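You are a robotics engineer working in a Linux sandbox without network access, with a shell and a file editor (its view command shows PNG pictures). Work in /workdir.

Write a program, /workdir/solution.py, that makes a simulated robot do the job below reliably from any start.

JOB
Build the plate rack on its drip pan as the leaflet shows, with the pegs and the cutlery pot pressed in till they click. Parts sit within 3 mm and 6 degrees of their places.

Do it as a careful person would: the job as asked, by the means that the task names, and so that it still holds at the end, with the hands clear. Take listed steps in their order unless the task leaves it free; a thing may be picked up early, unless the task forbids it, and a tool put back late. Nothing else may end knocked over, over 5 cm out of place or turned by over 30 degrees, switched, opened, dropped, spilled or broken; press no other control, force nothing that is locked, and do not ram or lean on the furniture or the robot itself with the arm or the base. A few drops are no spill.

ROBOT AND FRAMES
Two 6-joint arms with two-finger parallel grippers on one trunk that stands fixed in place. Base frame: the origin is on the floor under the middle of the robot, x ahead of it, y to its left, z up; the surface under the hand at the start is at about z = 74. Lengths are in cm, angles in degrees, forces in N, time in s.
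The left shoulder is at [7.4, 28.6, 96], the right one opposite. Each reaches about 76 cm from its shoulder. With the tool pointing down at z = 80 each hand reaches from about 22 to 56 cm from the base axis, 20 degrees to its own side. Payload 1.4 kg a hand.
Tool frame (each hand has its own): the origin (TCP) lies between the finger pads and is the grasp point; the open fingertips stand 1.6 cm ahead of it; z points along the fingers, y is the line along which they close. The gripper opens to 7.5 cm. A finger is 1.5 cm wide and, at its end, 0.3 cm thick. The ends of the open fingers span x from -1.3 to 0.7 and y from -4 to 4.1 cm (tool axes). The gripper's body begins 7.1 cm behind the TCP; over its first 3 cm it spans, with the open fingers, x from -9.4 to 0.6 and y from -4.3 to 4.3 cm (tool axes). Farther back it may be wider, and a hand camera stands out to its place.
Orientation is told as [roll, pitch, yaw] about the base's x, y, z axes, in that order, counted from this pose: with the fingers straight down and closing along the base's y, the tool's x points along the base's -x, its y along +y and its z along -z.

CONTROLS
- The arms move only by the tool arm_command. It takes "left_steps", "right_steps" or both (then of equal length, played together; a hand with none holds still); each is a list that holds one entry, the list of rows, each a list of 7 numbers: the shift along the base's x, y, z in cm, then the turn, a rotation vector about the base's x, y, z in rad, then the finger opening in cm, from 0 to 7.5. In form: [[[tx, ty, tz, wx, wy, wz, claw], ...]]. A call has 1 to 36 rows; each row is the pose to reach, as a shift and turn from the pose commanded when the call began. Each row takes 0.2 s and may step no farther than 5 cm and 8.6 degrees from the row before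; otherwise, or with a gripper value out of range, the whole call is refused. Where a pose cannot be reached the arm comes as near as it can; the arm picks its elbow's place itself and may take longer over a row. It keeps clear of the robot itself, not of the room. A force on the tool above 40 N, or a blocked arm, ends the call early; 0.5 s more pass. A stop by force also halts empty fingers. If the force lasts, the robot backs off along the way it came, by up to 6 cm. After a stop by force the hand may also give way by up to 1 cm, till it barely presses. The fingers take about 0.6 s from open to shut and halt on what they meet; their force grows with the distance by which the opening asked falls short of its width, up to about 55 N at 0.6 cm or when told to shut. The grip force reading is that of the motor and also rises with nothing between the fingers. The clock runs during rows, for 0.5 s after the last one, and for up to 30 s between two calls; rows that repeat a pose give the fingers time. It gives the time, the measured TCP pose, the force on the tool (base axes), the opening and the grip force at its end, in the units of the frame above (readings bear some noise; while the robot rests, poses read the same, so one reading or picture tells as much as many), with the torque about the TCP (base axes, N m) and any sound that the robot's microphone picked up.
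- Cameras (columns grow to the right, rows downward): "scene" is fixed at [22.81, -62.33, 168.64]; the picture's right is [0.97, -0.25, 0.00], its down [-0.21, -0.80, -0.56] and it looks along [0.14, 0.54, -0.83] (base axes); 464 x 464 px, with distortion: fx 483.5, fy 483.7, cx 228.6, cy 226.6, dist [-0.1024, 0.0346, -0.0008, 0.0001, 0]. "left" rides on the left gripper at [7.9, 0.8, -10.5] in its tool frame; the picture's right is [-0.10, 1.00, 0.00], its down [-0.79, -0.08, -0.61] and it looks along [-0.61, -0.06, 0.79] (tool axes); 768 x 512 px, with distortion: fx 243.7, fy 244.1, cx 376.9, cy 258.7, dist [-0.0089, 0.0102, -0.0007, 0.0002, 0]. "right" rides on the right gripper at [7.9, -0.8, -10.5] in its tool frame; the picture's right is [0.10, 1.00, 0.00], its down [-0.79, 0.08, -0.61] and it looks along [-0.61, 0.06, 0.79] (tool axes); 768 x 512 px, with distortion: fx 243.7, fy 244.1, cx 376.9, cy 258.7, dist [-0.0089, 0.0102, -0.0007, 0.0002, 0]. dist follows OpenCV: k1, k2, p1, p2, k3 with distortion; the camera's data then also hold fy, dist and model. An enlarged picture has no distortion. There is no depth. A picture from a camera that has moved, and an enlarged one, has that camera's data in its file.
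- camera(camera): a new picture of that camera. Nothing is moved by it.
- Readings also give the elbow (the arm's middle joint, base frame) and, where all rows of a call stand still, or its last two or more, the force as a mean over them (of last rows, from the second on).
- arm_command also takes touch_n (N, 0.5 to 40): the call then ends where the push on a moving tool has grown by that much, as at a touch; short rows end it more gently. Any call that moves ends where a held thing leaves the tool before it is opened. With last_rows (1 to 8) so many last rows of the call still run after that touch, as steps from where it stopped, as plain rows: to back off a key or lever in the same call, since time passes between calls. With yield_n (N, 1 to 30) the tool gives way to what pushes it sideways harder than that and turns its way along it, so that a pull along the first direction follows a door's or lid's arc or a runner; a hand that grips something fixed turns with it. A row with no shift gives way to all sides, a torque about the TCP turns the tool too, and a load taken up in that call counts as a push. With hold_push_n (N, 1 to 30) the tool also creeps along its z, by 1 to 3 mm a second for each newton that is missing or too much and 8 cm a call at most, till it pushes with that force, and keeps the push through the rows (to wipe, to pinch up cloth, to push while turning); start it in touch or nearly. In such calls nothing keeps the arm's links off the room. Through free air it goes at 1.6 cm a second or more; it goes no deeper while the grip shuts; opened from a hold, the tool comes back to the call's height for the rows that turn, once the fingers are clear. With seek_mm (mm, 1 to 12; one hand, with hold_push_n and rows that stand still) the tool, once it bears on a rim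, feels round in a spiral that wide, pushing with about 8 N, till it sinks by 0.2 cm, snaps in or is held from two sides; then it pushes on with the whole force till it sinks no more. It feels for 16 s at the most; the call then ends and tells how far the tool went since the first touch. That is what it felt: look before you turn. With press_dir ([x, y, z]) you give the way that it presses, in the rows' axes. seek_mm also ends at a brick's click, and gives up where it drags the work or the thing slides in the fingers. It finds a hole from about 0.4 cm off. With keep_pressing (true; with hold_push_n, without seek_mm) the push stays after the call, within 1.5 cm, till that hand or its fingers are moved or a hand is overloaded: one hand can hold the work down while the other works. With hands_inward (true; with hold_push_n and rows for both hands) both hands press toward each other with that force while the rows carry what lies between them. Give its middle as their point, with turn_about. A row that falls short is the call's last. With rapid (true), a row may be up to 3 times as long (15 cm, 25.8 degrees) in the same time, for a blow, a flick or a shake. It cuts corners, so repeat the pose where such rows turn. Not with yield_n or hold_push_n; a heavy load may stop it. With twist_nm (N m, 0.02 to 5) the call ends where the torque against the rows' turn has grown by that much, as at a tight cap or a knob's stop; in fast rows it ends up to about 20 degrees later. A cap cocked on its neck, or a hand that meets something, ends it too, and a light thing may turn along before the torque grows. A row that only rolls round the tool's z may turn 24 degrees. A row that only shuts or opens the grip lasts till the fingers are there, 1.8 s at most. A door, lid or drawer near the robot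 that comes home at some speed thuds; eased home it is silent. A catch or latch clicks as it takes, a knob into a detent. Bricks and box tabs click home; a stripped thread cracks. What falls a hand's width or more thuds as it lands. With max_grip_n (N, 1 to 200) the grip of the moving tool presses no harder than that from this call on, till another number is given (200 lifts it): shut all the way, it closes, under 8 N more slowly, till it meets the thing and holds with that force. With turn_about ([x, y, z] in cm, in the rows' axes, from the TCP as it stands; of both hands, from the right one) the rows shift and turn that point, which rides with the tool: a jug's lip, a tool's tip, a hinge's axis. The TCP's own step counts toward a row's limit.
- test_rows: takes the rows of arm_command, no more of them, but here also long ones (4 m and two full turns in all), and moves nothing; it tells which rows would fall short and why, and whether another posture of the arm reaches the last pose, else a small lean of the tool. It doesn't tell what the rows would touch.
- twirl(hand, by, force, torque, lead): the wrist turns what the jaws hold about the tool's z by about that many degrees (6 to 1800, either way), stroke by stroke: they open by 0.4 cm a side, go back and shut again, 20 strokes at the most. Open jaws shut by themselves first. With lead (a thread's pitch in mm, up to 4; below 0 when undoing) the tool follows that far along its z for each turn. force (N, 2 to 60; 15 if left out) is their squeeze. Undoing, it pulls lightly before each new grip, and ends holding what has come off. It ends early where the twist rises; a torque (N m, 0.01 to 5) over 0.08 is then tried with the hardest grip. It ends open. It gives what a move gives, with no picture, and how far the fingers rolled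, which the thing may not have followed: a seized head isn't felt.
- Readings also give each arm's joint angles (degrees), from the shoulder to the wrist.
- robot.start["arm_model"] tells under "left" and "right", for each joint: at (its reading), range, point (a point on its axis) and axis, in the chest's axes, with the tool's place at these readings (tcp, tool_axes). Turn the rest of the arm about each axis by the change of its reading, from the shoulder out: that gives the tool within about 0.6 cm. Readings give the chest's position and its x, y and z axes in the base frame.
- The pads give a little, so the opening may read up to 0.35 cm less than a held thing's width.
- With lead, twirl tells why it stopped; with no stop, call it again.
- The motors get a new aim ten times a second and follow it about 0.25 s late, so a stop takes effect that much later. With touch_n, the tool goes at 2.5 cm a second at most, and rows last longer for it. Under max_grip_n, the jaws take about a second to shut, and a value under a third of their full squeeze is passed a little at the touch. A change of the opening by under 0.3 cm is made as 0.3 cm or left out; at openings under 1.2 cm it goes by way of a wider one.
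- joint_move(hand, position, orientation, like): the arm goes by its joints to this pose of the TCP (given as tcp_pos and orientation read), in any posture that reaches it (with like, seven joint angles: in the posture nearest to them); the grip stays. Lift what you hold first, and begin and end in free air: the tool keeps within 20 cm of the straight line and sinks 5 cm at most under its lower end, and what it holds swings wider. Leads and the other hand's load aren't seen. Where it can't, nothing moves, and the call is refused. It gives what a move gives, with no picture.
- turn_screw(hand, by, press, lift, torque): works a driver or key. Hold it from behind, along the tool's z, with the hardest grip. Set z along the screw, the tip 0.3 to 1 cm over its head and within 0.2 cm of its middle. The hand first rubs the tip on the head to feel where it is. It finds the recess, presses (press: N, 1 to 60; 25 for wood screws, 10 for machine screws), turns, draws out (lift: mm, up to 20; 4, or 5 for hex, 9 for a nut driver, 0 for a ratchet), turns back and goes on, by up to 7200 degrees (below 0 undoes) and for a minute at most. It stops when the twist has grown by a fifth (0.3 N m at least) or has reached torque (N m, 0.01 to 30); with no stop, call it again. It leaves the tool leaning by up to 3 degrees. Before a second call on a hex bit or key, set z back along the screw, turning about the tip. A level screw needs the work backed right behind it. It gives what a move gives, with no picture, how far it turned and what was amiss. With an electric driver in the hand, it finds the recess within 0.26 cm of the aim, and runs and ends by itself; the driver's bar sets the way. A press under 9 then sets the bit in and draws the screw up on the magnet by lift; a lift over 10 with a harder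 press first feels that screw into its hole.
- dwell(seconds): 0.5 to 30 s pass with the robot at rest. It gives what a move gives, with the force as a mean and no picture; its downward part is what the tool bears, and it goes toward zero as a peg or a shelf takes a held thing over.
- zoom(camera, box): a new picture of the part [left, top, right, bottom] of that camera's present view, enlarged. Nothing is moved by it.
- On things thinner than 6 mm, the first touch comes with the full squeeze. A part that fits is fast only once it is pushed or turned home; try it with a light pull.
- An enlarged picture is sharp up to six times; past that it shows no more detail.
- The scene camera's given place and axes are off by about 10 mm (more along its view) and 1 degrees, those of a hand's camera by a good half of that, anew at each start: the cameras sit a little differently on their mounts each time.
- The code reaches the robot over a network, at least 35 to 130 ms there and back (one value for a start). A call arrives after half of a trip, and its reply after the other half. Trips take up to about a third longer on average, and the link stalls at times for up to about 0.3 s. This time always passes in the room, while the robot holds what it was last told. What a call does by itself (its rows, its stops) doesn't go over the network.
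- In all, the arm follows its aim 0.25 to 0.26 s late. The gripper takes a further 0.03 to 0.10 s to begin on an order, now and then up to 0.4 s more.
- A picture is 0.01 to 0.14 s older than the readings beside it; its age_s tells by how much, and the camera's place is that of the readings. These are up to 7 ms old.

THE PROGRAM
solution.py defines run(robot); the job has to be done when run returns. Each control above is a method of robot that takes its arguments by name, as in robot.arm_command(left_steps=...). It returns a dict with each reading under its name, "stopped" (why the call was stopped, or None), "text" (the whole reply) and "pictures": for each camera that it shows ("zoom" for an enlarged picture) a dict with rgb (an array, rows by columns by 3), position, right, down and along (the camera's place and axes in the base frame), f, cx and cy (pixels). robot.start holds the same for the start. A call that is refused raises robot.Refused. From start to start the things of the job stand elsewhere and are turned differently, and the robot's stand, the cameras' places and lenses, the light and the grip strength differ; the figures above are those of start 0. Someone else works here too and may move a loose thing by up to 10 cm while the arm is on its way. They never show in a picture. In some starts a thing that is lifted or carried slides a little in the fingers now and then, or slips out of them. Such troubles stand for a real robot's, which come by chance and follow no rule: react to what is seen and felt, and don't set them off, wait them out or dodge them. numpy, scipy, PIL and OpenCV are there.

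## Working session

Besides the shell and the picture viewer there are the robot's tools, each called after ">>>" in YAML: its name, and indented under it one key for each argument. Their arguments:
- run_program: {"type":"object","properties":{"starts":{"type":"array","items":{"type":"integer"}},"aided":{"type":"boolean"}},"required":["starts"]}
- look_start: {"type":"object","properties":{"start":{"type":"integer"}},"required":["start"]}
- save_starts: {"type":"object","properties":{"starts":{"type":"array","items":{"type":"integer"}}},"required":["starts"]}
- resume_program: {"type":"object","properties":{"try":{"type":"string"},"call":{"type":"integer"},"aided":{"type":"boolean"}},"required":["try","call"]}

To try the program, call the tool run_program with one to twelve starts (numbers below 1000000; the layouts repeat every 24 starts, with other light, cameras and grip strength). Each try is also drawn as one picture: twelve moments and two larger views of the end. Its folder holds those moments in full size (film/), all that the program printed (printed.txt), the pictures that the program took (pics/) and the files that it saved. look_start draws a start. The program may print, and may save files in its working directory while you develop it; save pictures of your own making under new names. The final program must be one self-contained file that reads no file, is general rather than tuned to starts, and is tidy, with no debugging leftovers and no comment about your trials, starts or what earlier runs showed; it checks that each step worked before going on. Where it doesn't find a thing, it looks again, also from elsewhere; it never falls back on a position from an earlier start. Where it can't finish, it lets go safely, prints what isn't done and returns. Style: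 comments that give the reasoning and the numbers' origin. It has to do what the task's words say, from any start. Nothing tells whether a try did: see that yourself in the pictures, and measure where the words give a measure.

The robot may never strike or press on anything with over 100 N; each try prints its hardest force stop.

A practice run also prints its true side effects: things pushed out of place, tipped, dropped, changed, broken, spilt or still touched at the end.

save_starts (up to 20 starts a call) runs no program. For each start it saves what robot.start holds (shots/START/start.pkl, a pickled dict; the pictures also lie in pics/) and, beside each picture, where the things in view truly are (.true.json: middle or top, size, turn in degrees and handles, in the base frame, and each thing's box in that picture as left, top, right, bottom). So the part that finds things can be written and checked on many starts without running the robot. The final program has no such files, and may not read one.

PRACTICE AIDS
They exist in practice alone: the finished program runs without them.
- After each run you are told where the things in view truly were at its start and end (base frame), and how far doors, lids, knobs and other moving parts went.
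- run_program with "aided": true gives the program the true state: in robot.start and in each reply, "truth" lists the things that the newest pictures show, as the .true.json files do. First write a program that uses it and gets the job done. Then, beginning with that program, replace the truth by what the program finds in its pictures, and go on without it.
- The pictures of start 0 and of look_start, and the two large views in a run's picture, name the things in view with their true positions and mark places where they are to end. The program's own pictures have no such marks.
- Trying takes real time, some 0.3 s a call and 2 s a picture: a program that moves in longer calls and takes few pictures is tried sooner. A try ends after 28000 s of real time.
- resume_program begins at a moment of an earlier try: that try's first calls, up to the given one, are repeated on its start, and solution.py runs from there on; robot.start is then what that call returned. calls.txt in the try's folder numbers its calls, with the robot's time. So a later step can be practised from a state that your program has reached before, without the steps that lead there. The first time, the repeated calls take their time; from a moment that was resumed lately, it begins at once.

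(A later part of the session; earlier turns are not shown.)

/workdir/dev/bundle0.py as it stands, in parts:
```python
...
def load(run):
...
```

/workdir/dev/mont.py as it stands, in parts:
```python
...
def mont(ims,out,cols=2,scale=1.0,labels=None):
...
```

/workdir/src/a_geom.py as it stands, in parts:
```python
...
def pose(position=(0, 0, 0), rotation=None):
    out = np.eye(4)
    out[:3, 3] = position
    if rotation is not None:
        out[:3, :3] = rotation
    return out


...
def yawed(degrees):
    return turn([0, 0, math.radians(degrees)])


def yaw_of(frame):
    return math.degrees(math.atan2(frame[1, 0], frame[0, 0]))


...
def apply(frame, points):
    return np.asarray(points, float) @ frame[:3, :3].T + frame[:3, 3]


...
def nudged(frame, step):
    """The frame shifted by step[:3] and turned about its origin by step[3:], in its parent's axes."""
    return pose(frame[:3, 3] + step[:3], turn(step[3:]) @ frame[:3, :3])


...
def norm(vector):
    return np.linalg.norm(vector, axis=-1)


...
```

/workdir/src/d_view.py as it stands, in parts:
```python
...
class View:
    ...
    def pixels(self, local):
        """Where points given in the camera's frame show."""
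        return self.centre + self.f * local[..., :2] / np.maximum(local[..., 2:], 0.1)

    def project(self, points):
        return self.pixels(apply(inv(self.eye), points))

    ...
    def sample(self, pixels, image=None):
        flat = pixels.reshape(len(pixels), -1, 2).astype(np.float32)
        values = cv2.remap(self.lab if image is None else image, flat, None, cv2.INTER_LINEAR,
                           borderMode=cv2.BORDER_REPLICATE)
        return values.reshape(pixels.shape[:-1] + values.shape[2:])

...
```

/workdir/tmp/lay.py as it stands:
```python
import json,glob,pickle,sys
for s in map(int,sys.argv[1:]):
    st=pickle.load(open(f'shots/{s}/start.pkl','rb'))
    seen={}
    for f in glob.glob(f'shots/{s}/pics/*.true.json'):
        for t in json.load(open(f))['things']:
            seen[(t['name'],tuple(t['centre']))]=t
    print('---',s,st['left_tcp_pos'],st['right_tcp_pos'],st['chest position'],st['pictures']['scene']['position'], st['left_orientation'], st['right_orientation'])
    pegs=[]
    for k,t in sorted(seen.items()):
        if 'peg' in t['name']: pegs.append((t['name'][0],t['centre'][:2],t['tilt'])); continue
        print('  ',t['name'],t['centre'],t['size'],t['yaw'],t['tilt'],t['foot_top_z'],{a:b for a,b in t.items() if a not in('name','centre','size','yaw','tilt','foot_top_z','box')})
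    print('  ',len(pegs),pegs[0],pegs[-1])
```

View /workdir/start0/pics/000_scene.png

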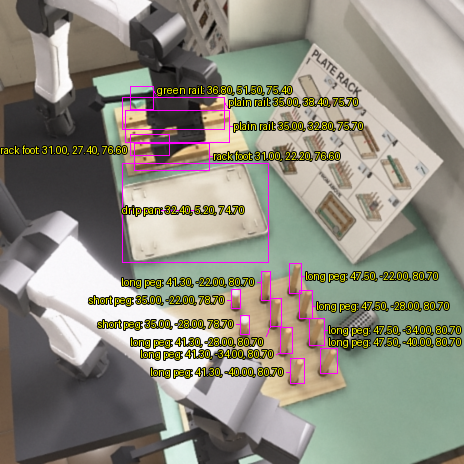

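```bash
cd /workdir; python tmp/lay.py 0 1 2 3 4 5 6 7 8 9 10 11 | cut -c1-200; sed -n 1,40p runs/009_start4/printed.txt | cut -c1-220
```

```text
--- 0 [26.78, 5.25, 98.9] [21.87, -50.71, 95.52] [-0.02, -0.0, 96.01] [ 22.81 -62.33 168.64] [-0.4, 0.0, -0.3] [-0.5, 0.0, -0.3]
   drip pan [32.4, 5.2, 74.7] [31.6, 22.2, 1.4] 178.0 0 [74.0, 75.4] {}
   green rail [36.8, 51.5, 75.4] [28.0, 2.8, 1.8] -152.0 3 [74.0, 76.7] {}
   plain rail [35.0, 32.8, 75.7] [28.0, 2.8, 1.8] 0.0 0 [74.8, 76.6] {}
   plain rail [35.0, 38.4, 75.7] [28.0, 2.8, 1.8] 0.0 0 [74.8, 76.6] {}
   rack foot [31.0, 22.2, 76.6] [2.4, 19.0, 3.7] -90.0 0 [74.8, 78.5] {}
   rack foot [31.0, 27.4, 76.6] [2.4, 19.0, 3.7] -90.0 0 [74.8, 78.5] {}
   10 ('l', [41.3, -40.0], 0) ('s', [35.0, -22.0], 0)
--- 1 [31.29, 12.0, 98.51] [33.17, -51.89, 95.37] [-0.0, -0.01, 96.0] [ -40.29 -110.4   203.76] [0.2, -0.3, -0.2] [-0.6, 0.0, -0.3]
   drip pan [36.7, 11.6, 74.7] [31.6, 22.2, 1.4] -90.0 0 [74.0, 75.4] {}
   green rail [43.5, 59.8, 75.4] [28.0, 2.8, 1.8] 16.0 6 [74.0, 76.8] {}
   plain rail [41.7, 49.1, 75.7] [28.0, 2.8, 1.8] 1.0 0 [74.8, 76.6] {}
   plain rail [41.8, 43.5, 75.7] [28.0, 2.8, 1.8] 1.0 0 [74.8, 76.6] {}
   rack foot [38.0, 38.0, 76.6] [2.4, 19.0, 3.7] -89.0 0 [74.8, 78.5] {}
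   rack foot [38.1, 32.8, 76.6] [2.4, 19.0, 3.7] -89.0 0 [74.8, 78.5] {}
   10 ('l', [47.3, -10.4], 0) ('s', [41.2, -16.5], 0)
--- 2 [31.29, 11.98, 95.41] [32.0, -53.16, 95.41] [0.01, -0.01, 95.99] [ 17.28 -56.37 176.75] [0.1, -0.3, -0.2] [-0.6, 0.0, -0.3]
   drip pan [45.2, 10.7, 74.7] [31.6, 22.2, 1.4] -90.0 0 [74.0, 75.4] {}
   green rail [37.6, 63.9, 74.9] [28.0, 2.8, 1.8] -23.0 0 [74.0, 75.8] {}
   plain rail [44.0, 42.2, 75.7] [28.0, 2.8, 1.8] 2.0 0 [74.8, 76.6] {}
   plain rail [44.4, 49.5, 75.7] [28.0, 2.8, 1.8] 172.0 0 [74.8, 76.6] {}
   rack foot [30.8, 31.2, 76.6] [2.4, 19.0, 3.7] 92.0 0 [74.8, 78.5] {}
   rack foot [35.1, 36.4, 76.6] [2.4, 19.0, 3.7] -87.0 0 [74.8, 78.5] {}
   10 ('l', [46.3, -32.3], 0) ('s', [41.2, -13.9], 0)
--- 3 [32.55, 7.97, 95.52] [23.72, -48.77, 102.64] [0.0, -0.02, 95.99] [ -2.31  96.63 115.86] [0.1, -0.4, -0.2] [-0.6, 0.0, -0.4]
   drip pan [44.7, 2.4, 74.7] [31.6, 22.2, 1.4] -170.0 0 [74.0, 75.4] {}
   green rail [57.3, 58.1, 74.9] [28.0, 2.8, 1.8] 167.0 0 [74.0, 75.8] {}
   plain rail [44.4, 38.0, 75.7] [28.0, 2.8, 1.8] 0.0 0 [74.8, 76.6] {}
   plain rail [44.4, 43.6, 75.7] [28.0, 2.8, 1.8] 0.0 0 [74.8, 76.6] {}
   rack foot [39.2, 23.3, 76.3] [2.4, 19.0, 3.7] 83.0 12 [74.0, 78.6] {}
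   rack foot [40.4, 32.6, 76.6] [2.4, 19.0, 3.7] -90.0 0 [74.8, 78.5] {}
   10 ('l', [51.3, -35.0], 0) ('s', [45.0, -17.0], 0)
--- 4 [33.84, 24.71, 99.2] [28.21, -43.13, 95.23] [-0.0, -0.02, 96.0] [-15.4  113.13 172.01] [0.2, -0.2, -0.2] [-0.3, 0.3, -0.3]
   drip pan [44.7, 15.4, 74.7] [31.6, 22.2, 1.4] -85.0 0 [74.0, 75.4] {}
   green rail [41.2, 56.8, 75.7] [28.0, 2.8, 1.8] 22.0 0 [74.8, 76.6] {}
   plain rail [37.9, 46.9, 75.7] [28.0, 2.8, 1.8] 1.0 0 [74.8, 76.6] {}
   plain rail [47.8, 70.3, 74.9] [28.0, 2.8, 1.8] -2.0 0 [74.0, 75.8] {}
   rack foot [33.9, 41.5, 76.6] [2.4, 19.0, 3.7] -89.0 0 [74.8, 78.5] {}
   rack foot [34.0, 36.3, 76.6] [2.4, 19.0, 3.7] -89.0 0 [74.8, 78.5] {}
   10 ('l', [46.8, -7.9], 0) ('s', [41.0, -14.4], 0)
--- 5 [32.28, 8.61, 95.47] [23.81, -48.7, 100.46] [-0.01, 0.0, 96.01] [-10.63  20.3  215.03] [-0.5, -0.1, -0.3] [-0.4, 0.1, -0.2]
   drip pan [36.5, 6.0, 74.7] [31.6, 22.2, 1.4] -90.0 0 [74.0, 75.4] {}
   green rail [33.4, 48.8, 75.7] [28.0, 2.8, 1.8] -1.0 0 [74.8, 76.6] {}
   plain rail [33.2, 37.6, 75.7] [28.0, 2.8, 1.8] -1.0 0 [74.8, 76.6] {}
   plain rail [33.3, 43.2, 75.7] [28.0, 2.8, 1.8] -1.0 0 [74.8, 76.6] {}
   rack foot [19.0, 9.9, 75.8] [2.4, 19.0, 3.7] 162.0 0 [74.0, 77.7] {}
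   rack foot [29.1, 32.3, 76.6] [2.4, 19.0, 3.7] -91.0 0 [74.8, 78.5] {}
   10 ('l', [41.1, -28.4], 0) ('s', [34.8, -16.5], 0)
--- 6 [27.35, 43.97, 98.79] [24.47, -47.95, 98.47] [0.0, -0.02, 96.03] [ 20.74 -58.19 167.42] [0.2, 0.2, 0.2] [-0.5, 0.0, -0.3]
   drip pan [49.1, 6.5, 74.7] [31.6, 22.2, 1.4] -98.0 0 [74.0, 75.4] {}
   green rail [49.7, 54.5, 74.9] [28.0, 2.8, 1.8] 179.0 0 [74.0, 75.8] {}
   plain rail [50.0, 37.8, 75.7] [28.0, 2.8, 1.8] 0.0 0 [74.8, 76.6] {}
   plain rail [50.0, 43.4, 75.7] [28.0, 2.8, 1.8] 0.0 0 [74.8, 76.6] {}
   rack foot [46.0, 27.2, 76.6] [2.4, 19.0, 3.7] -90.0 0 [74.8, 78.5] {}
   rack foot [46.0, 32.4, 76.6] [2.4, 19.0, 3.7] -90.0 0 [74.8, 78.5] {}
   10 ('l', [57.5, -17.1], 0) ('s', [51.4, -23.3], 0)
--- 7 [35.09, 48.83, 95.45] [24.16, -48.93, 97.52] [0.0, -0.0, 95.97] [ 26.78 -73.14 156.42] [0.5, -0.1, 0.3] [-0.6, 0.0, -0.4]
   drip pan [49.8, 4.6, 74.7] [31.6, 22.2, 1.4] -7.0 0 [74.0, 75.4] {}
   green rail [50.0, 49.0, 75.7] [28.0, 2.8, 1.8] 0.0 0 [74.8, 76.6] {}
   plain rail [50.0, 43.4, 75.7] [28.0, 2.8, 1.8] 0.0 0 [74.8, 76.6] {}
   plain rail [55.7, 36.4, 75.7] [28.0, 2.8, 1.8] 174.0 0 [74.8, 76.6] {}
   rack foot [42.5, 22.8, 76.2] [2.4, 19.0, 3.7] -85.0 28 [74.0, 78.4] {}
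   rack foot [47.2, 56.4, 75.8] [2.4, 19.0, 3.7] 70.0 0 [74.0, 77.7] {}
   10 ('l', [57.6, -36.6], 0) ('s', [51.5, -18.5], 0)
--- 8 [29.32, 15.94, 100.87] [25.95, -46.07, 100.79] [-0.0, 0.02, 95.99] [  3.26 146.82 185.48] [-0.3, 0.1, -0.1] [-0.5, 0.0, -0.2]
   drip pan [50.5, 11.5, 74.7] [31.6, 22.2, 1.4] -90.0 0 [74.0, 75.4] {}
   green rail [49.4, 54.1, 75.7] [28.0, 2.8, 1.8] 0.0 0 [74.8, 76.6] {}
   plain rail [49.4, 42.9, 75.7] [28.0, 2.8, 1.8] 0.0 0 [74.8, 76.6] {}
   plain rail [49.4, 48.5, 75.7] [28.0, 2.8, 1.8] 0.0 0 [74.8, 76.6] {}
   rack foot [45.4, 32.3, 76.6] [2.4, 19.0, 3.7] -90.0 0 [74.8, 78.5] {}
   rack foot [45.4, 37.5, 76.6] [2.4, 19.0, 3.7] -90.0 0 [74.8, 78.5] {}
   10 ('l', [57.0, -30.1], 0) ('s', [51.0, -12.0], 0)
--- 9 [34.86, 18.47, 95.52] [27.4, -44.77, 95.35] [0.0, 0.01, 95.98] [-11.55  85.13 141.28] [0.3, 0.2, -0.3] [-0.4, 0.1, -0.2]
   drip pan [42.7, 13.4, 74.7] [31.6, 22.2, 1.4] -12.0 0 [74.0, 75.4] {}
   green rail [50.6, 66.3, 75.4] [28.0, 2.8, 1.8] 0.0 11 [74.0, 76.9] {}
   plain rail [43.9, 52.2, 75.7] [28.0, 2.8, 1.8] -5.0 0 [74.8, 76.6] {}
   plain rail [44.4, 57.8, 75.7] [28.0, 2.8, 1.8] -5.0 0 [74.8, 76.6] {}
   rack foot [38.9, 42.1, 76.6] [2.4, 19.0, 3.7] -95.0 0 [74.8, 78.5] {}
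   rack foot [50.9, 33.0, 75.8] [2.4, 19.0, 3.7] -96.0 0 [74.0, 77.7] {}
   10 ('l', [51.6, -26.8], 0) ('s', [46.0, -8.6], 0)
--- 10 [27.39, 1.5, 95.42] [19.38, -52.45, 98.79] [-0.0, -0.01, 96.0] [ -3.83 -34.02 217.74] [-0.1, -0.4, -0.3] [-0.4, 0.2, -0.2]
   drip pan [41.3, -4.3, 74.7] [31.6, 22.2, 1.4] -93.0 0 [74.0, 75.4] {}
   green rail [43.6, 47.3, 75.4] [28.0, 2.8, 1.8] -26.0 3 [74.0, 76.7] {}
   plain rail [40.7, 34.1, 75.7] [28.0, 2.8, 1.8] 3.0 0 [74.8, 76.6] {}
   plain rail [41.0, 28.5, 75.7] [28.0, 2.8, 1.8] 3.0 0 [74.8, 76.6] {}
   rack foot [37.2, 22.9, 76.6] [2.4, 19.0, 3.7] -87.0 0 [74.8, 78.5] {}
   rack foot [37.4, 17.7, 76.6] [2.4, 19.0, 3.7] -87.0 0 [74.8, 78.5] {}
   10 ('l', [47.2, -46.7], 0) ('s', [41.2, -28.7], 0)
--- 11 [25.71, 9.2, 101.83] [25.82, -46.83, 95.4] [0.01, -0.0, 95.99] [ 24.54 -63.93 161.3 ] [-0.5, 0.0, -0.2] [-0.4, 0.4, -0.3]
   drip pan [48.7, 10.0, 74.7] [31.6, 22.2, 1.4] -90.0 0 [74.0, 75.4] {}
   green rail [45.0, 54.0, 75.7] [28.0, 2.8, 1.8] 0.0 0 [74.8, 76.6] {}
   plain rail [49.1, 38.1, 75.7] [28.0, 2.8, 1.8] 3.0 0 [74.8, 76.6] {}
   plain rail [56.5, 46.7, 75.7] [28.0, 2.8, 1.8] -168.0 0 [74.8, 76.6] {}
   rack foot [41.0, 32.2, 76.6] [2.4, 19.0, 3.7] -90.0 0 [74.8, 78.5] {}
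   rack foot [58.5, 63.0, 75.8] [2.4, 19.0, 3.7] -95.0 0 [74.0, 77.7] {}
   10 ('l', [51.3, -30.0], 0) ('s', [45.0, -12.0], 0)
free [-0.11 -0.19  0.18 -0.09  0.05 -0.01] dq [-0.3 -0.3 -0.   0.3 -0.1 -0.3] F [-0.09, 0.13, 1.14] [-0.03, 0.02, -0.02]
77 [-0.18 -0.21  0.04 -0.04  0.14 -0.01] dq [-0.3 -0.1  0.1  0.1 -0.1 -0.3] F [-0.16, 0.31, 1.45] [0.01, 0.02, -0.02]
76 [-0.1  -0.23  0.16 -0.04  0.14 -0.01] dq [-0.3 -0.1 -0.2  0.4 -0.1 -0.3] F [-1.57, 0.55, 0.81] [-0.02, 0.04, 0.04]
75.5 [-0.05 -0.11  0.44 -0.04  0.14  0.09] dq [-0.1 -0.5 -0.3  0.9 -0.1 -0.2] F [0.08, -0.75, 6.27] [-0.02, 0.05, -0.02]
75 [-0.13 -0.07  0.83  0.06  0.31  0.19] dq [-0.1 -1.  -0.4  1.7 -0.  -0.3] F [-1.87, -0.55, 17.2] [0.03, -0.05, 0.0]
74.5 [-0.17 -0.03  1.21  0.06  0.31  0.09] dq [-0.1 -1.6 -0.3  2.2 -0.  -0.2] F [-0.08, -1.1, 25.17] [0.02, 0.04, 0.01]
74 [-0.46  0.03  1.38  0.47  1.22  0.08] dq [-0.2 -1.6 -0.8  3.6 -0.  -0.3] F [-1.57, -0.3, 29.97] [-0.02, -0.01, 0.0]
STOP stopped in row 3 (left hand): the force on the tool passed its limit at 44 N (the readings are from after the stop); the commanded pose is now the measured one
73 [-0.26 -0.18  2.84  0.24  1.01  0.28] dq [-0.3 -3.3 -1.6  5.9 -0.1 -0.6] F [-3.73, 0.63, 41.23] [0.03, 0.04, 0.02]
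75 [-0.44 -0.02  0.61  0.2   1.15  0.17] dq [-0.1 -0.6 -0.5  2.2 -0.2 -0.3] F [-1.29, -2.07, 28.54] [0.04, 0.01, 0.01]
76 [-0.21 -0.09 -0.13 -0.32  0.64  0.25] dq [ 0.   0.3 -0.1  0.3 -0.5 -0.3] F [1.47, -3.38, 14.18] [0.03, 0.05, 0.02]
78 [-0.38  0.13 -0.85  0.19  0.92  0.08] dq [ 0.   1.1  0.5 -0.6 -0.2 -0. ] F [-0.16, -0.42, -1.27] [-0.03, -0.02, 0.03]
free [-0.42  0.04 -0.6   0.5   0.86 -0.  ] dq [-0.2  0.6  0.2  0.1  0.3 -0.1] F [-0.42, 0.03, 1.23] [0.02, 0.04, 0.03]
77 [-0.49  0.13 -0.58  0.55  0.95  0.1 ] dq [-0.2  0.5  0.4  0.2  0.3 -0.1] F [0.3, -0.35, 0.97] [0.01, 0.0, 0.04]
76 [-0.4   0.12 -0.35  0.45  0.78  0.1 ] dq [-0.1  0.2  0.3  0.4  0.3 -0.1] F [-3.26, 1.09, 8.56] [0.01, 0.05, 0.02]
75.5 [-0.13 -0.12  0.04  0.16 -0.21 -0.03] dq [-0.3 -0.2  0.4 -0.3  0.3 -0.1] F [-6.72, 2.93, 17.27] [-0.02, 0.04, 0.0]
75 [ 0.34 -0.2   0.42 -0.22 -1.02 -0.07] dq [-0.2 -0.4  0.  -0.6  0.1 -0. ] F [-12.32, 4.64, 26.39] [0.04, 0.04, 0.04]
STOP stopped in row 2 (left hand): the force on the tool passed its limit at 40 N (the readings are from after the stop); the commanded pose is now the measured one
74.5 [ 0.7  -0.34  1.15 -0.77 -1.97 -0.06] dq [-0.1 -1.4  0.1 -0.8 -0.1 -0.1] F None [-0.02, 0.07, -0.01]
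75 [ 0.71 -0.24  0.54 -0.49 -1.33 -0.02] dq [ 0.  -0.2 -0.6 -0.6 -0.1 -0. ] F [-6.51, 2.24, 12.82] [0.0, -0.02, -0.02]
76 [-0.09 -0.02 -0.22  0.06  0.43 -0.11] dq [-0.   0.4 -0.2  0.3 -0.1  0. ] F [2.74, -0.94, -1.43] [-0.03, -0.05, 0.05]
78 [-0.2   0.08 -0.15  0.26  0.77 -0.01] dq [ 0.   0.2 -0.3  0.9 -0.   0. ] F [1.06, -0.44, -1.65] [-0.03, 0.01, 0.04]
free [-0.17  0.1  -0.23  0.9  -0.08  0.35] dq [-0.3 -0.1  0.7 -0.7  1.  -0.6] F [0.21, -0.43, 1.31] [0.04, 0.03, 0.02]
77 [-0.26  0.06 -0.22  0.9   0.    0.2 ] dq [-0.4 -0.2  0.7 -0.6  0.9 -0.5] F [-0.15, 0.23, 1.26] [0.01, 0.04, 0.03]
76 [-0.21  0.09 -0.02  0.9   0.09  0.35] dq [-0.3 -0.3  0.5 -0.1  0.9 -0.6] F [-2.21, 1.29, 6.42] [0.05, -0.05, -0.03]
75.5 [-0.28  0.01  0.38  0.4   0.43  0.35] dq [-0.2 -0.8  0.2  0.8  0.4 -0.6] F [-4.62, 3.02, 15.13] [0.05, -0.04, -0.04]
75 [-0.33  0.01  0.78  0.1   0.6   0.45] dq [-0.1 -1.3  0.2  1.4  0.  -0.6] F [-4.07, 4.81, 24.31] [0.13, -0.05, -0.05]
74.5 [-0.46  0.05  1.01 -0.12  1.29  0.74] dq [ 0.1 -1.5 -0.1  2.4 -0.3 -0.8] F [-5.11, 6.27, 29.36] [0.09, -0.06, -0.05]
74 [-0.55  0.06  1.28 -0.23  1.63  0.94] dq [ 0.1 -1.9 -0.1  3.1 -0.5 -1. ] F [-5.66, 7.76, 35.45] [0.12, -0.13, -0.13]
STOP stopped in row 2 (left hand): the force on the tool passed its limit at 50 N (the readings are from after the stop); the commanded pose is now the measured one
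73 [-0.3   0.01  2.9  -0.82  1.36  1.48] dq [ 0.3 -4.2 -0.4  5.  -1.  -1.5] F None [0.1, -0.03, -0.01]
75 [-0.49  0.01  0.49 -0.22  1.55  0.99] dq [ 0.1 -0.7 -0.1  1.7 -0.5 -1.2] F [-2.69, 6.3, 29.93] [0.13, 0.0, 0.01]
76 [-0.25 -0.03 -0.09 -0.31  0.86  0.59] dq [ 0.1  0.1  0.1  0.2 -0.4 -0.7] F [-2.15, 3.62, 15.42] [0.0, -0.03, 0.03]
78 [-0.4   0.03 -0.92  0.29  0.95  0.05] dq [-0.1  1.2  0.4 -0.6  0.1 -0.2] F [-0.01, 0.12, -1.93] [-0.04, 0.0, 0.04]
```

```bash
cd /workdir; python -c "
from dev.mont import mont
import cv2
ims=[cv2.imread(f'shots/{s}/pics/000_scene.png')[:,:,::-1] for s in range(12)] if False else None
import pickle
ims=[pickle.load(open(f'shots/{s}/start.pkl','rb'))['pictures']['scene']['rgb'] for s in range(12)]
mont(ims,'tmp/a.png',4,1,list(range(12)))
"
```

```text
(no output)
```

View /workdir/tmp/a.png

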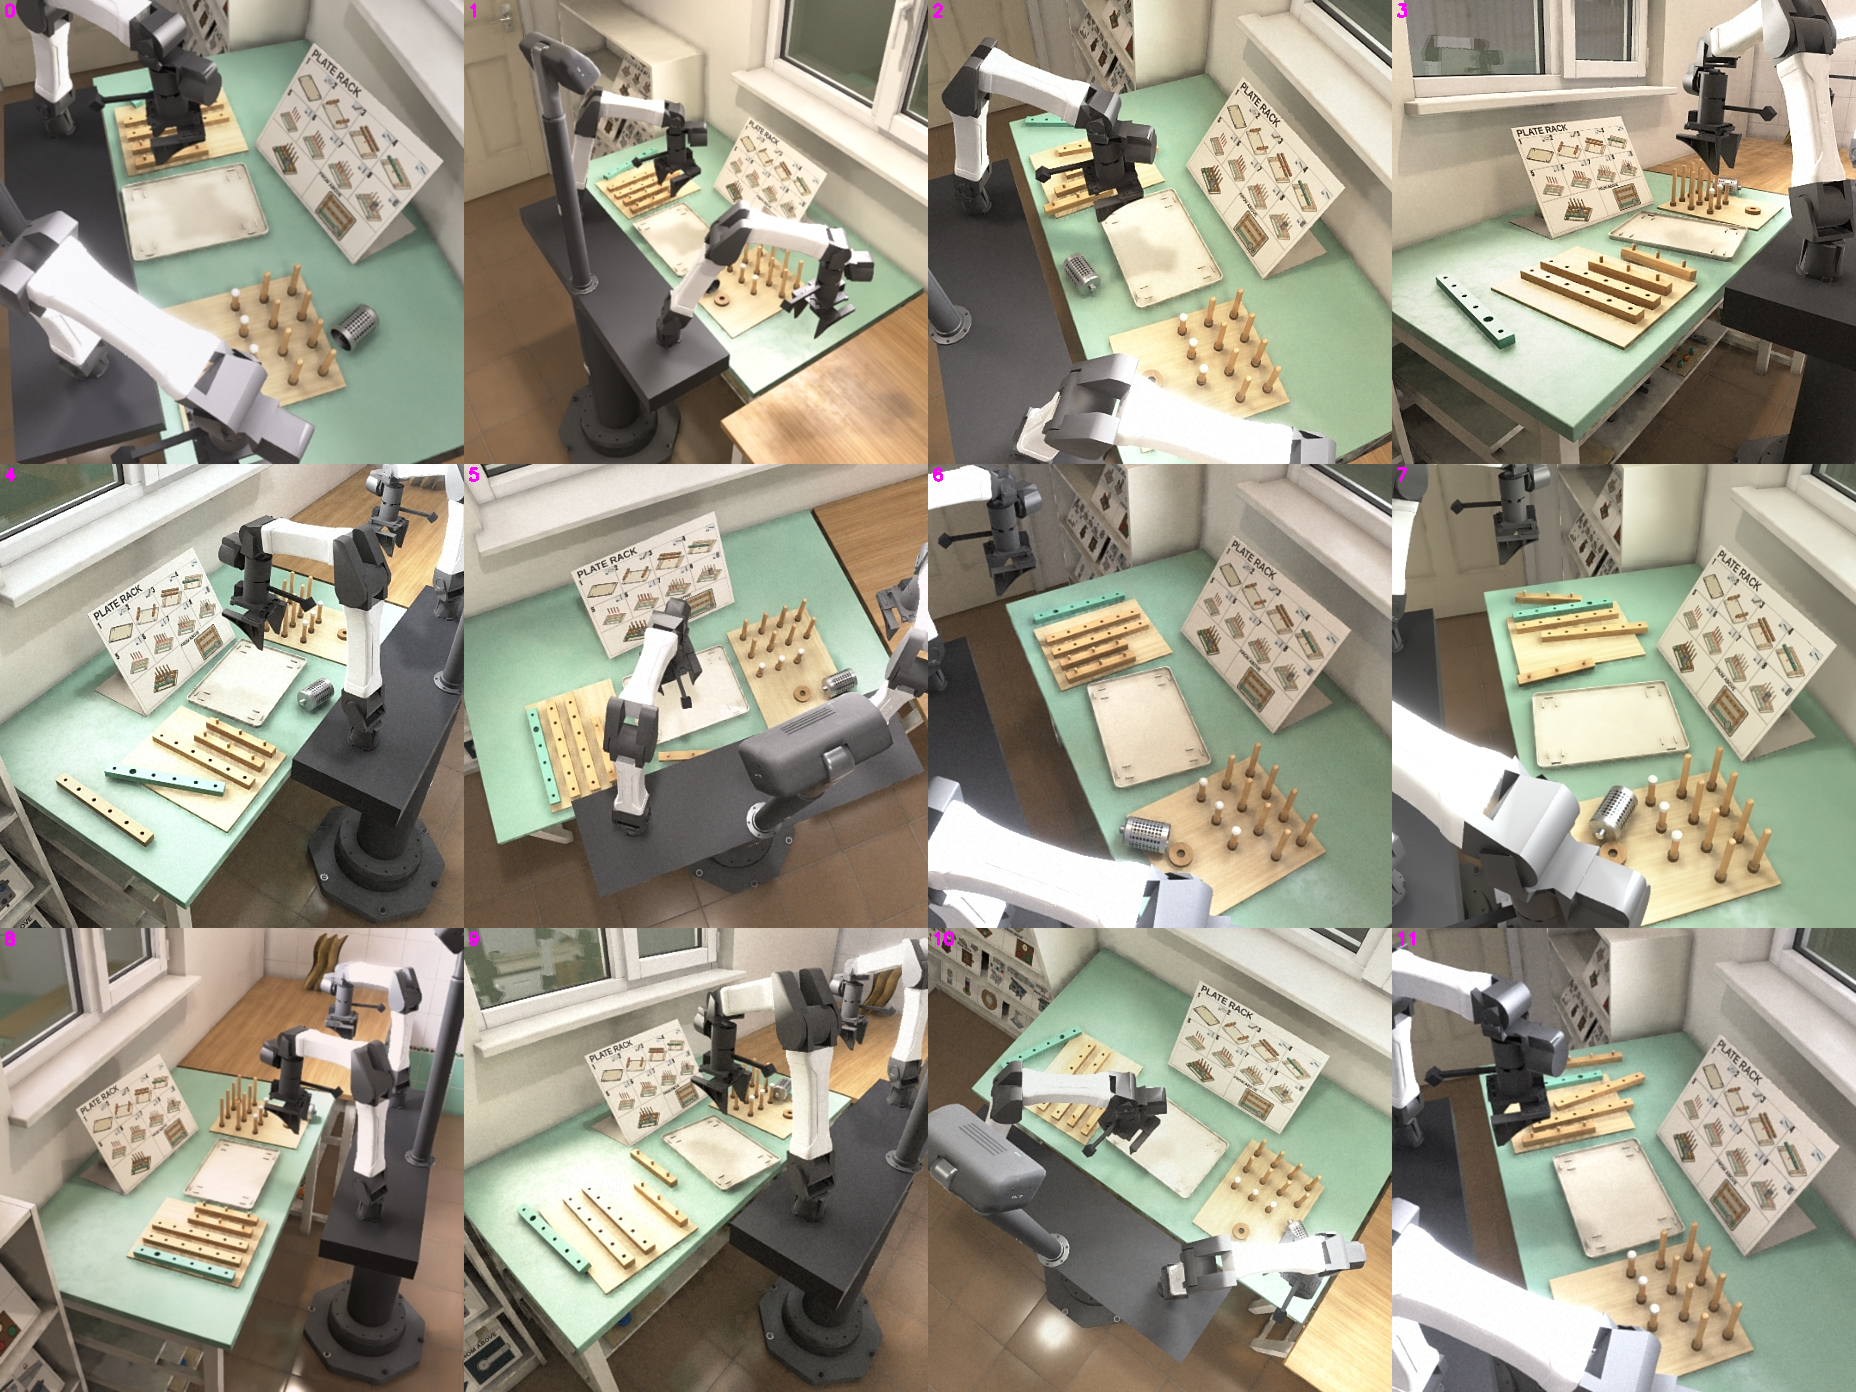

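```bash
cd /workdir; cat > dev/ortho.py <<'E'
from bundle0 import *
def views(r):
    V,things=load(f'runs/006_start{r}');F=pickle.load(open(f'runs/006_start{r}/fits2.pkl','rb'))
    out=[]
    for f in F:
        d=min(V,key=lambda d:norm(gap(d['C'],f['C'])));d['v'].eye=f['eye'];out.append(d)
    return out,things
def ortho(v,frame,x0,x1,y0,y1,z,s=20,grid=1):
    X,Y=np.meshgrid(np.arange(x0,x1,1/s),np.arange(y1,y0,-1/s));P=apply(frame,np.dstack([X,Y,0*X+z]))
    im=v.sample(v.project(P),v.rgb).copy()
    for x in np.arange(np.ceil(x0/grid)*grid,x1,grid):
        for y in np.arange(np.ceil(y0/grid)*grid,y1,grid):
            cv2.circle(im,(int((x-x0)*s),int((y1-y)*s)),1 if x%5 or y%5 else 3,(0,0,255),-1)
    return im
E
cat > tmp/t.py <<'E'
import sys;sys.path.insert(0,'dev')
from ortho import *
V,things=views(1)
for i,d in enumerate(V): print(i,d['side'],d['v'].eye[:3,3],d['v'].eye[:3,2],round(d['v'].f))
print([(k,T[:2,3],yaw_of(T)) for k,T in things if 'peg' in k])
E
python tmp/t.py | cut -c1-900
```

```text
0 left [42.16 36.39 89.5 ] [-0.21 -0.96 -0.16] 326
1 left [23.35 51.65 94.54] [ 0.91 -0.21 -0.35] 326
2 left [20.58 24.48 97.3 ] [ 0.82  0.43 -0.37] 326
3 left [31.09 17.26 96.14] [ 0.65 -0.33 -0.69] 326
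4 left [30.63 58.97 93.21] [ 0.7  -0.62 -0.35] 326
5 left [31.47  5.65 93.84] [ 0.48  0.83 -0.28] 326
6 left [ 30.49   7.93 103.57] [ 0.48  0.5  -0.72] 326
7 left [ 39.66  53.96 101.68] [ 0.44 -0.47 -0.76] 326
8 left [ 32.88  20.94 106.16] [ 0.65  0.06 -0.75] 326
9 left [ 22.66  -1.96 102.53] [ 0.69  0.48 -0.54] 326
10 left [28.35 61.76 89.03] [ 0.75 -0.65 -0.12] 326
11 left [26.94 45.65 98.45] [ 0.48 -0.8  -0.36] 326
12 left [25.89 24.41 98.38] [ 0.53 -0.68 -0.5 ] 326
13 left [44.53 26.27 99.27] [-0.13  0.86 -0.49] 326
14 left [ 37.    25.16 104.38] [ 0.11 -0.39 -0.92] 326
15 left [27.79  7.37 96.63] [ 0.75  0.21 -0.63] 326
16 left [20.51 53.53 91.5 ] [ 0.92 -0.25 -0.29] 326
17 left [21.74 19.69 98.47] [ 0.88  0.1  -0.46] 326
18 left [ 32.24  11.13 110.72] [ 0.35  0.33 -0.88] 326
19 left [ 36.26  39.68 102.32] [ 0.48  0.43 -0.76] 326
20 left [ 33.09  20.01 103.99] [ 0.19  0.8  -0.57] 326
21 left [30.2  12.73 97.85] [ 0.52  0.13 -0.84] 326
22 left [ 41.9   30.63 103.05] [ 0.33  0.7  -0.64] 326
23 left [27.85 22.28 96.52] [ 0.74  0.33 -0.59] 326
24 left [ 19.94   4.07 100.19] [ 0.86  0.08 -0.51] 326
25 left [ 35.64  49.86 102.96] [ 0.51 -0.44 -0.73] 326
26 right [ 36.66  -6.13 104.72] [ 0.14  0.75 -0.64] 326
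27 right [ 40.01 -30.28 101.65] [ 0.39  0.65 -0.65] 326
28 right [27.9   5.2  98.63] [ 0.78 -0.44 -0.44] 326
29 right [ 48.84 -11.    94.93] [-0.34  0.9  -0.26] 326
30 right [ 20.34 -28.63  97.1 ] [ 0.85  0.45 -0.28] 326
31 right [ 31.92  -8.86 102.29] [ 0.75  0.32 -0.58] 326
32 right [ 21.73   2.45 101.79] [ 0.79  0.23 -0.57] 326
33 right [ 30.86 -25.98  97.4 ] [ 0.73  0.55 -0.4 ] 326
34 right [ 52.5  -22.15  96.1 ] [-0.36  0.82 -0.45] 326
35 right [ 25.05 -17.34  95.26] [ 0.43  0.86 -0.27] 326
36 right [ 40.3  -17.96 102.21] [ 0.32 -0.34 -0.88] 326
37 right [ 31.65   2.76 102.61] [ 0.77 -0.28 -0.57] 326
38 right [ 32.24 -10.92  98.81] [ 0.09  0.92 -0.39] 326
39 right [ 27.6  -29.94 103.  ] [ 0.78  0.24 -0.58] 326
40 right [ 50.95 -26.92  94.4 ] [-0.18  0.95 -0.25] 326
41 right [25.38 -6.01 99.15] [ 0.49  0.74 -0.47] 326
42 right [ 26.22  -9.04 102.2 ] [ 0.82 -0.39 -0.42] 326
43 right [ 29.69   0.48 103.09] [ 0.76 -0.3  -0.57] 326
44 right [ 42.55 -11.33  98.81] [-0.34  0.84 -0.42] 326
45 right [ 32.79 -31.78 103.63] [ 0.58  0.47 -0.67] 326
46 right [ 31.01 -11.59 101.27] [ 0.69  0.4  -0.61] 326
47 right [40.9  -5.45 99.96] [-0.4   0.73 -0.56] 326
48 right [ 37.73 -13.31 104.25] [ 0.46 -0.33 -0.82] 326
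49 right [ 35.38   4.28 100.18] [ 0.45 -0.57 -0.68] 326
50 right [29.72 -6.33 98.56] [ 0.4   0.79 -0.47] 326
51 right [ 21.96  -5.18 103.09] [ 0.76 -0.51 -0.41] 326
[('long peg', array([ 53.5, -10.2]), -89.0), ('long peg', array([ 53.6, -16.2]), -89.0), ('long peg', array([ 53.8, -22.2]), -89.0), ('long peg', array([ 53.9, -28.2]), -89.0), ('long peg', array([ 47.3, -10.4]), -89.0), ('long peg', array([ 47.5, -16.4]), -89.0), ('long peg', array([ 47.6, -22.4]), -89.0), ('long peg', array([ 47.7, -28.4]), -89.0), ('short peg', array([ 41. , -10.5]), -89.0), ('short peg', array([ 41.2, -16.5]), -89.0)]
```

```bash
cd /workdir; cat > tmp/t.py <<'E'
import sys;sys.path.insert(0,'dev')
from ortho import *
V,things=views(1)
pan=[T for k,T in things if k=='pan'][0]
S=pose([53.5,-10.2,74],yawed(-88.8))
ims=[ortho(V[14]['v'],pan,-17,17,-13,13,0.3,24),ortho(V[18]['v'],pan,-17,17,-13,13,0.3,24),
ortho(V[36]['v'],S,-10,26,-28,8,0.8,20),ortho(V[49]['v'],S,-10,26,-28,8,0.8,20)]
mont(ims,'tmp/a.png',2)
E
python tmp/t.py
```

```text
(no output)
```

View /workdir/tmp/a.png

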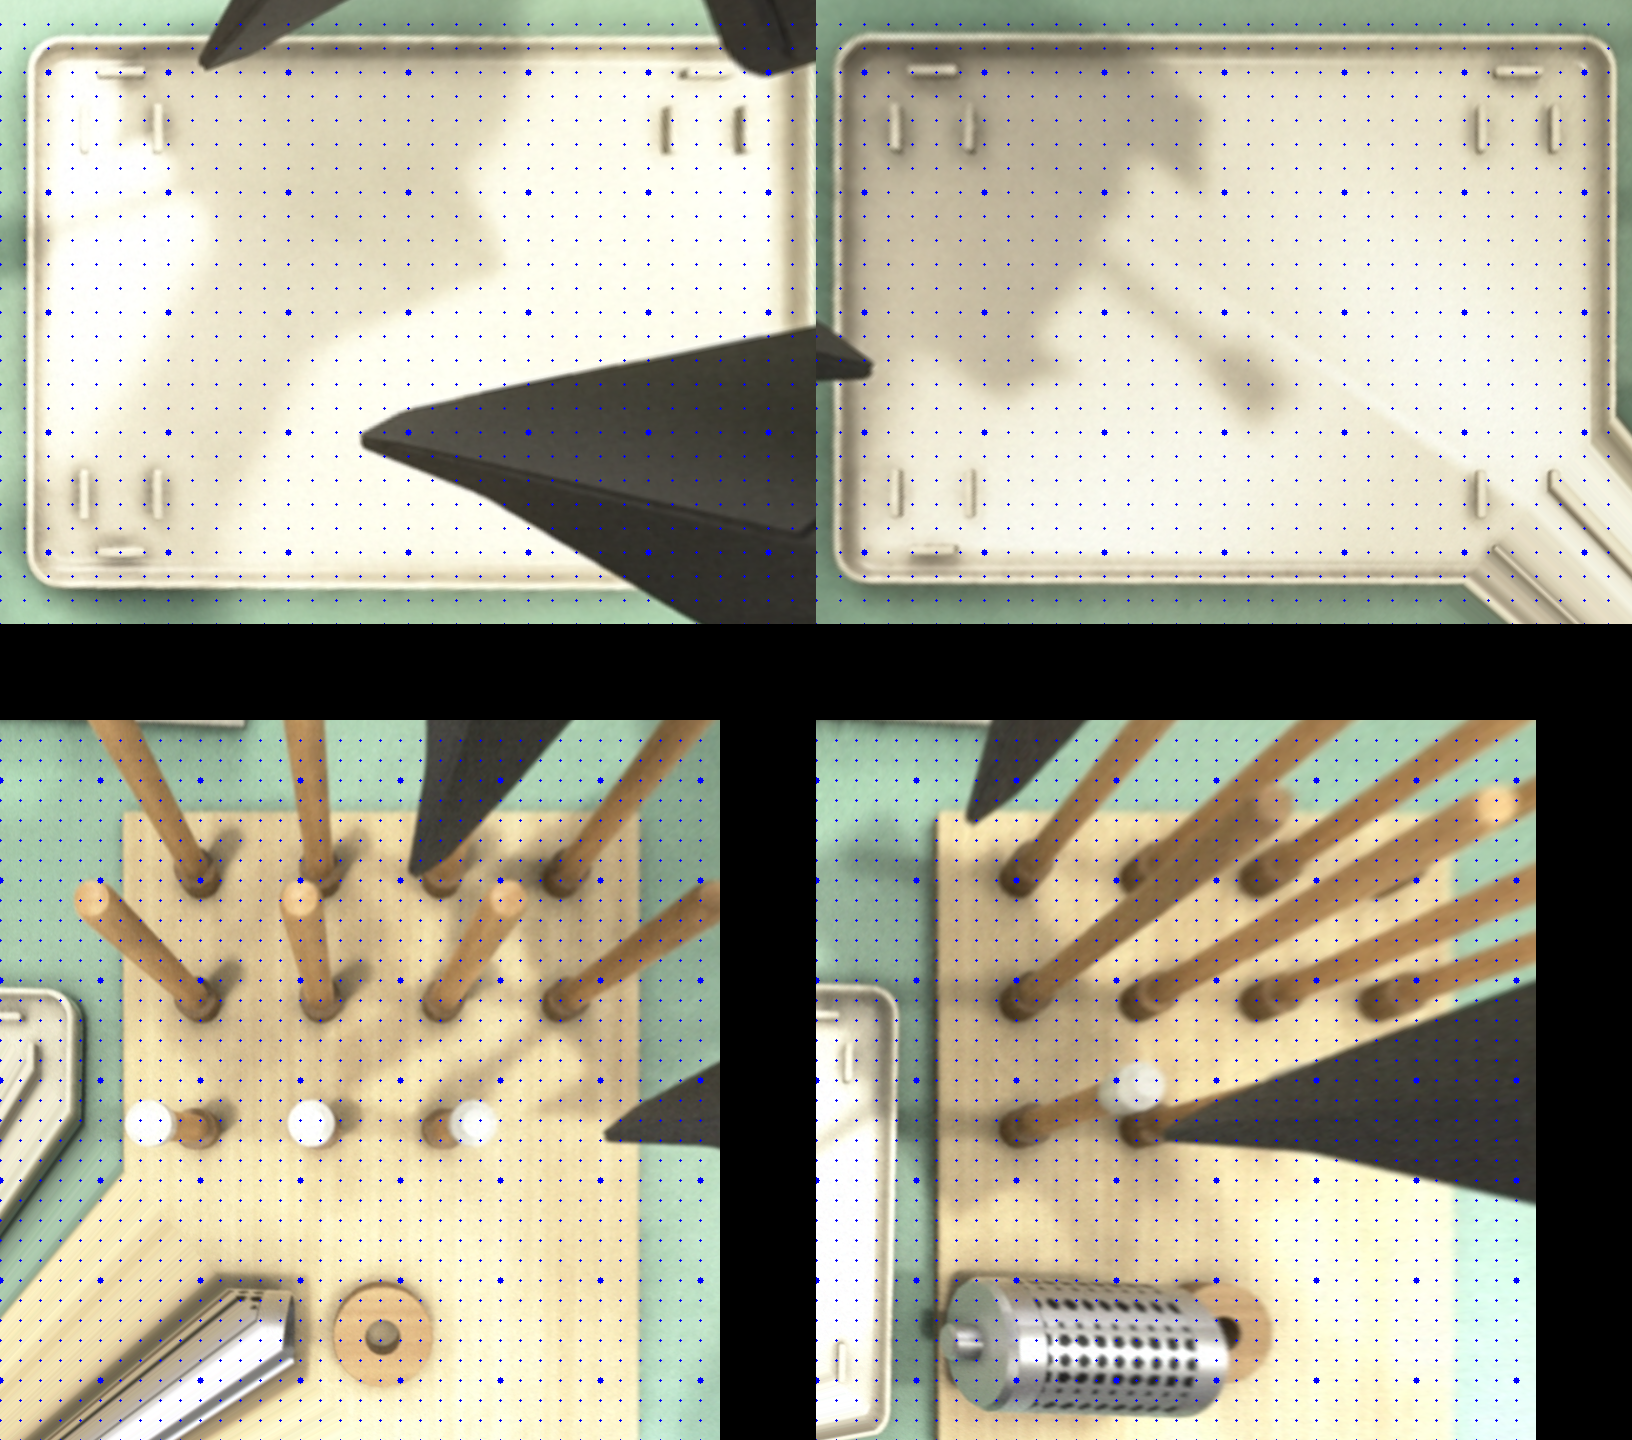

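```bash
cd /workdir; cat > tmp/t.py <<'E'
import sys;sys.path.insert(0,'dev')
from ortho import *
V,things=views(1)
B=pose([41.7,43.5,74],yawed(1))
W=pose([0,0,74])
ims=[ortho(V[7]['v'],B,-20,20,-18,18,0.8,14),ortho(V[22]['v'],B,-20,20,-18,18,0.8,14),
ortho(V[8]['v'],W,35,75,-12,28,0,14),ortho(V[32]['v'],W,35,75,-12,28,0,14),V[32]['v'].rgb[:,100:660],V[0]['v'].rgb[:,100:660]]
mont(ims,'tmp/a.png',3)
E
python tmp/t.py
```

```text
(no output)
```

View /workdir/tmp/a.png

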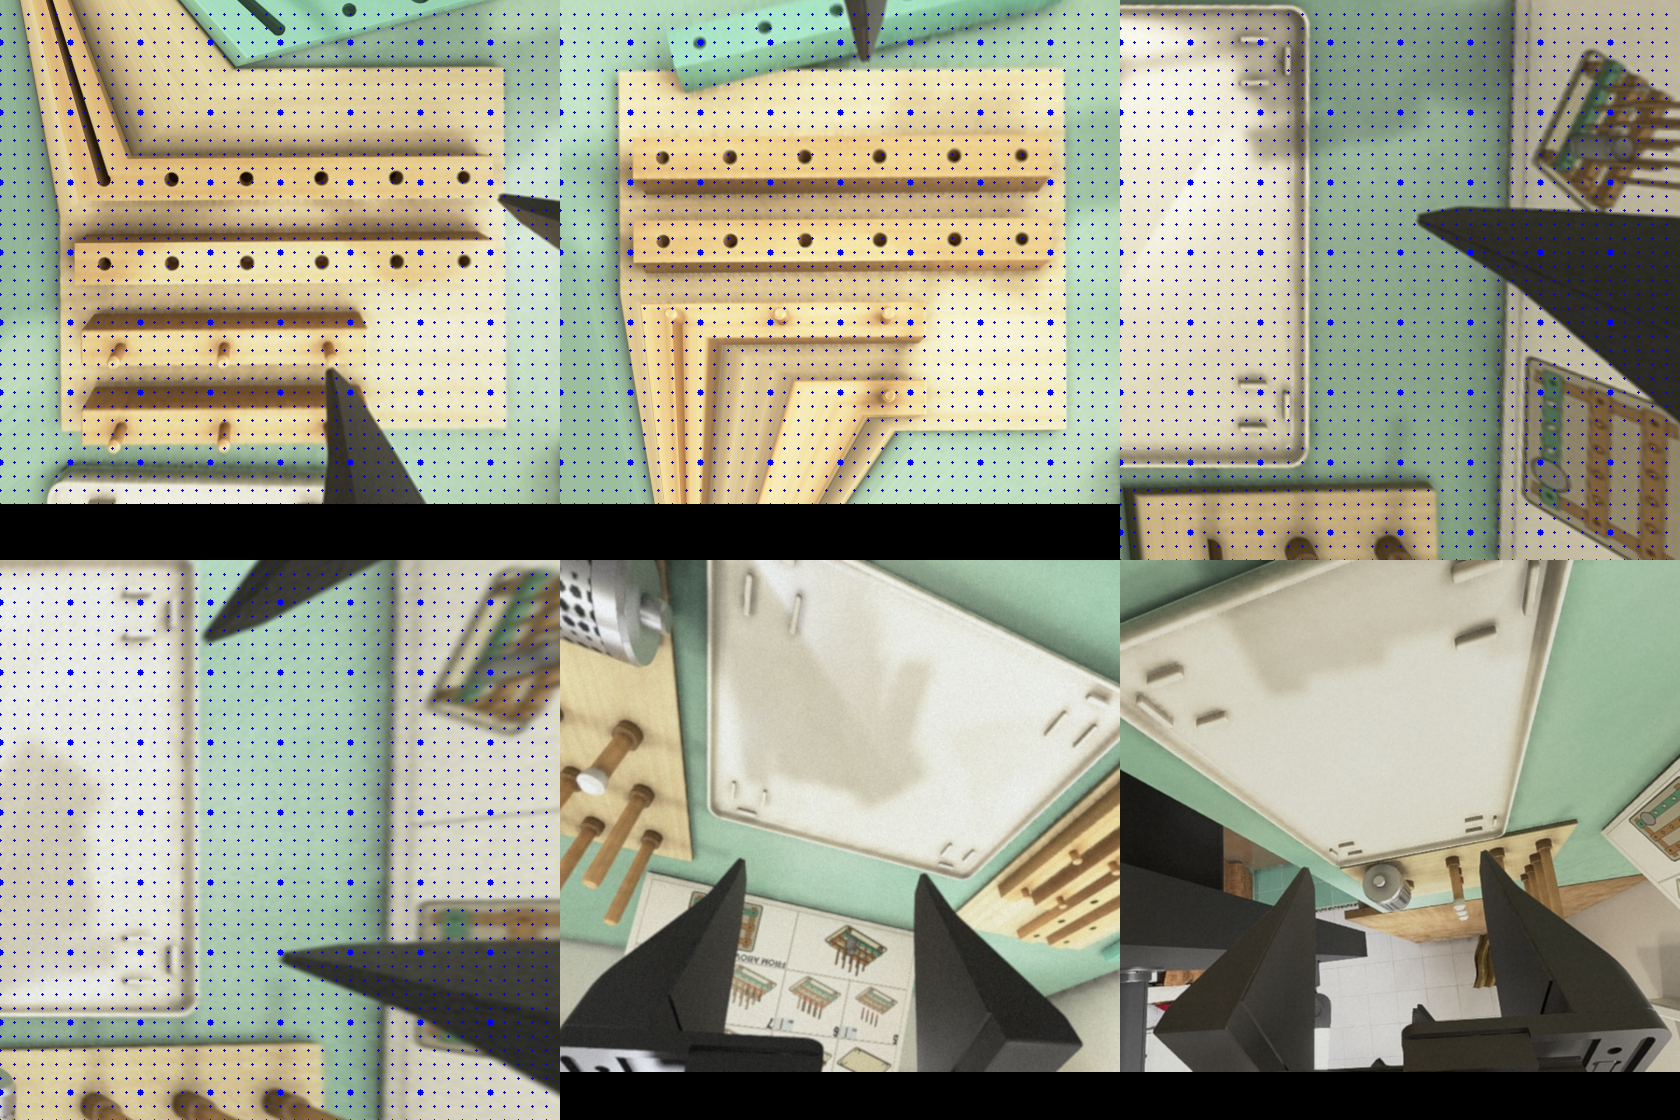

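```bash
cd /workdir; cat > tmp/t.py <<'E'
import sys;sys.path.insert(0,'dev')
from ortho import *
ims=[]
for r,idx in((1,(14,)),(8,(30,))):
    V,things=views(r);X=pickle.load(open(f'runs/006_start{r}/fits.pkl','rb'))[2]
    for i in idx:
        d=V[i];x=X[d['side']];M=nudged(d['M'],np.r_[x[6:9],np.radians(x[9:12])]);v=d['v'];print(x[6:12])
        im=cv2.resize(v.rgb,None,fx=2,fy=2,interpolation=cv2.INTER_CUBIC);im=(255*(im/255.)**0.6).astype(np.uint8)
        for s in(-1,1):
            for p,c in(([(0.6,s*3.75,z) for z in np.arange(1.6,-6.6,-1)],(255,0,0)),([(-0.55,s*3.75,1.6),(-5.2,s*3.75,-3.2),(-7,s*3.75,-4.3)],(0,255,0)),([(0.6,s*(3.75+t),z) for t,z in((.3,1.6),(.8,-1.5),(1.5,-3.5),(2.5,-6))],(0,0,255))):
                for u in v.pixels(apply(inv(M),p)): cv2.circle(im,tuple(map(int,u*2+.5)),3,c,-1)
        ims.append(im[500:])
mont(ims,'tmp/a.png',1)
E
python tmp/t.py
```

```text
[ 0.05 -0.04 -0.64 -0.3  -0.92  0.47]
[-0.96  0.25  0.58 -0.24 -0.01 -0.2 ]
```

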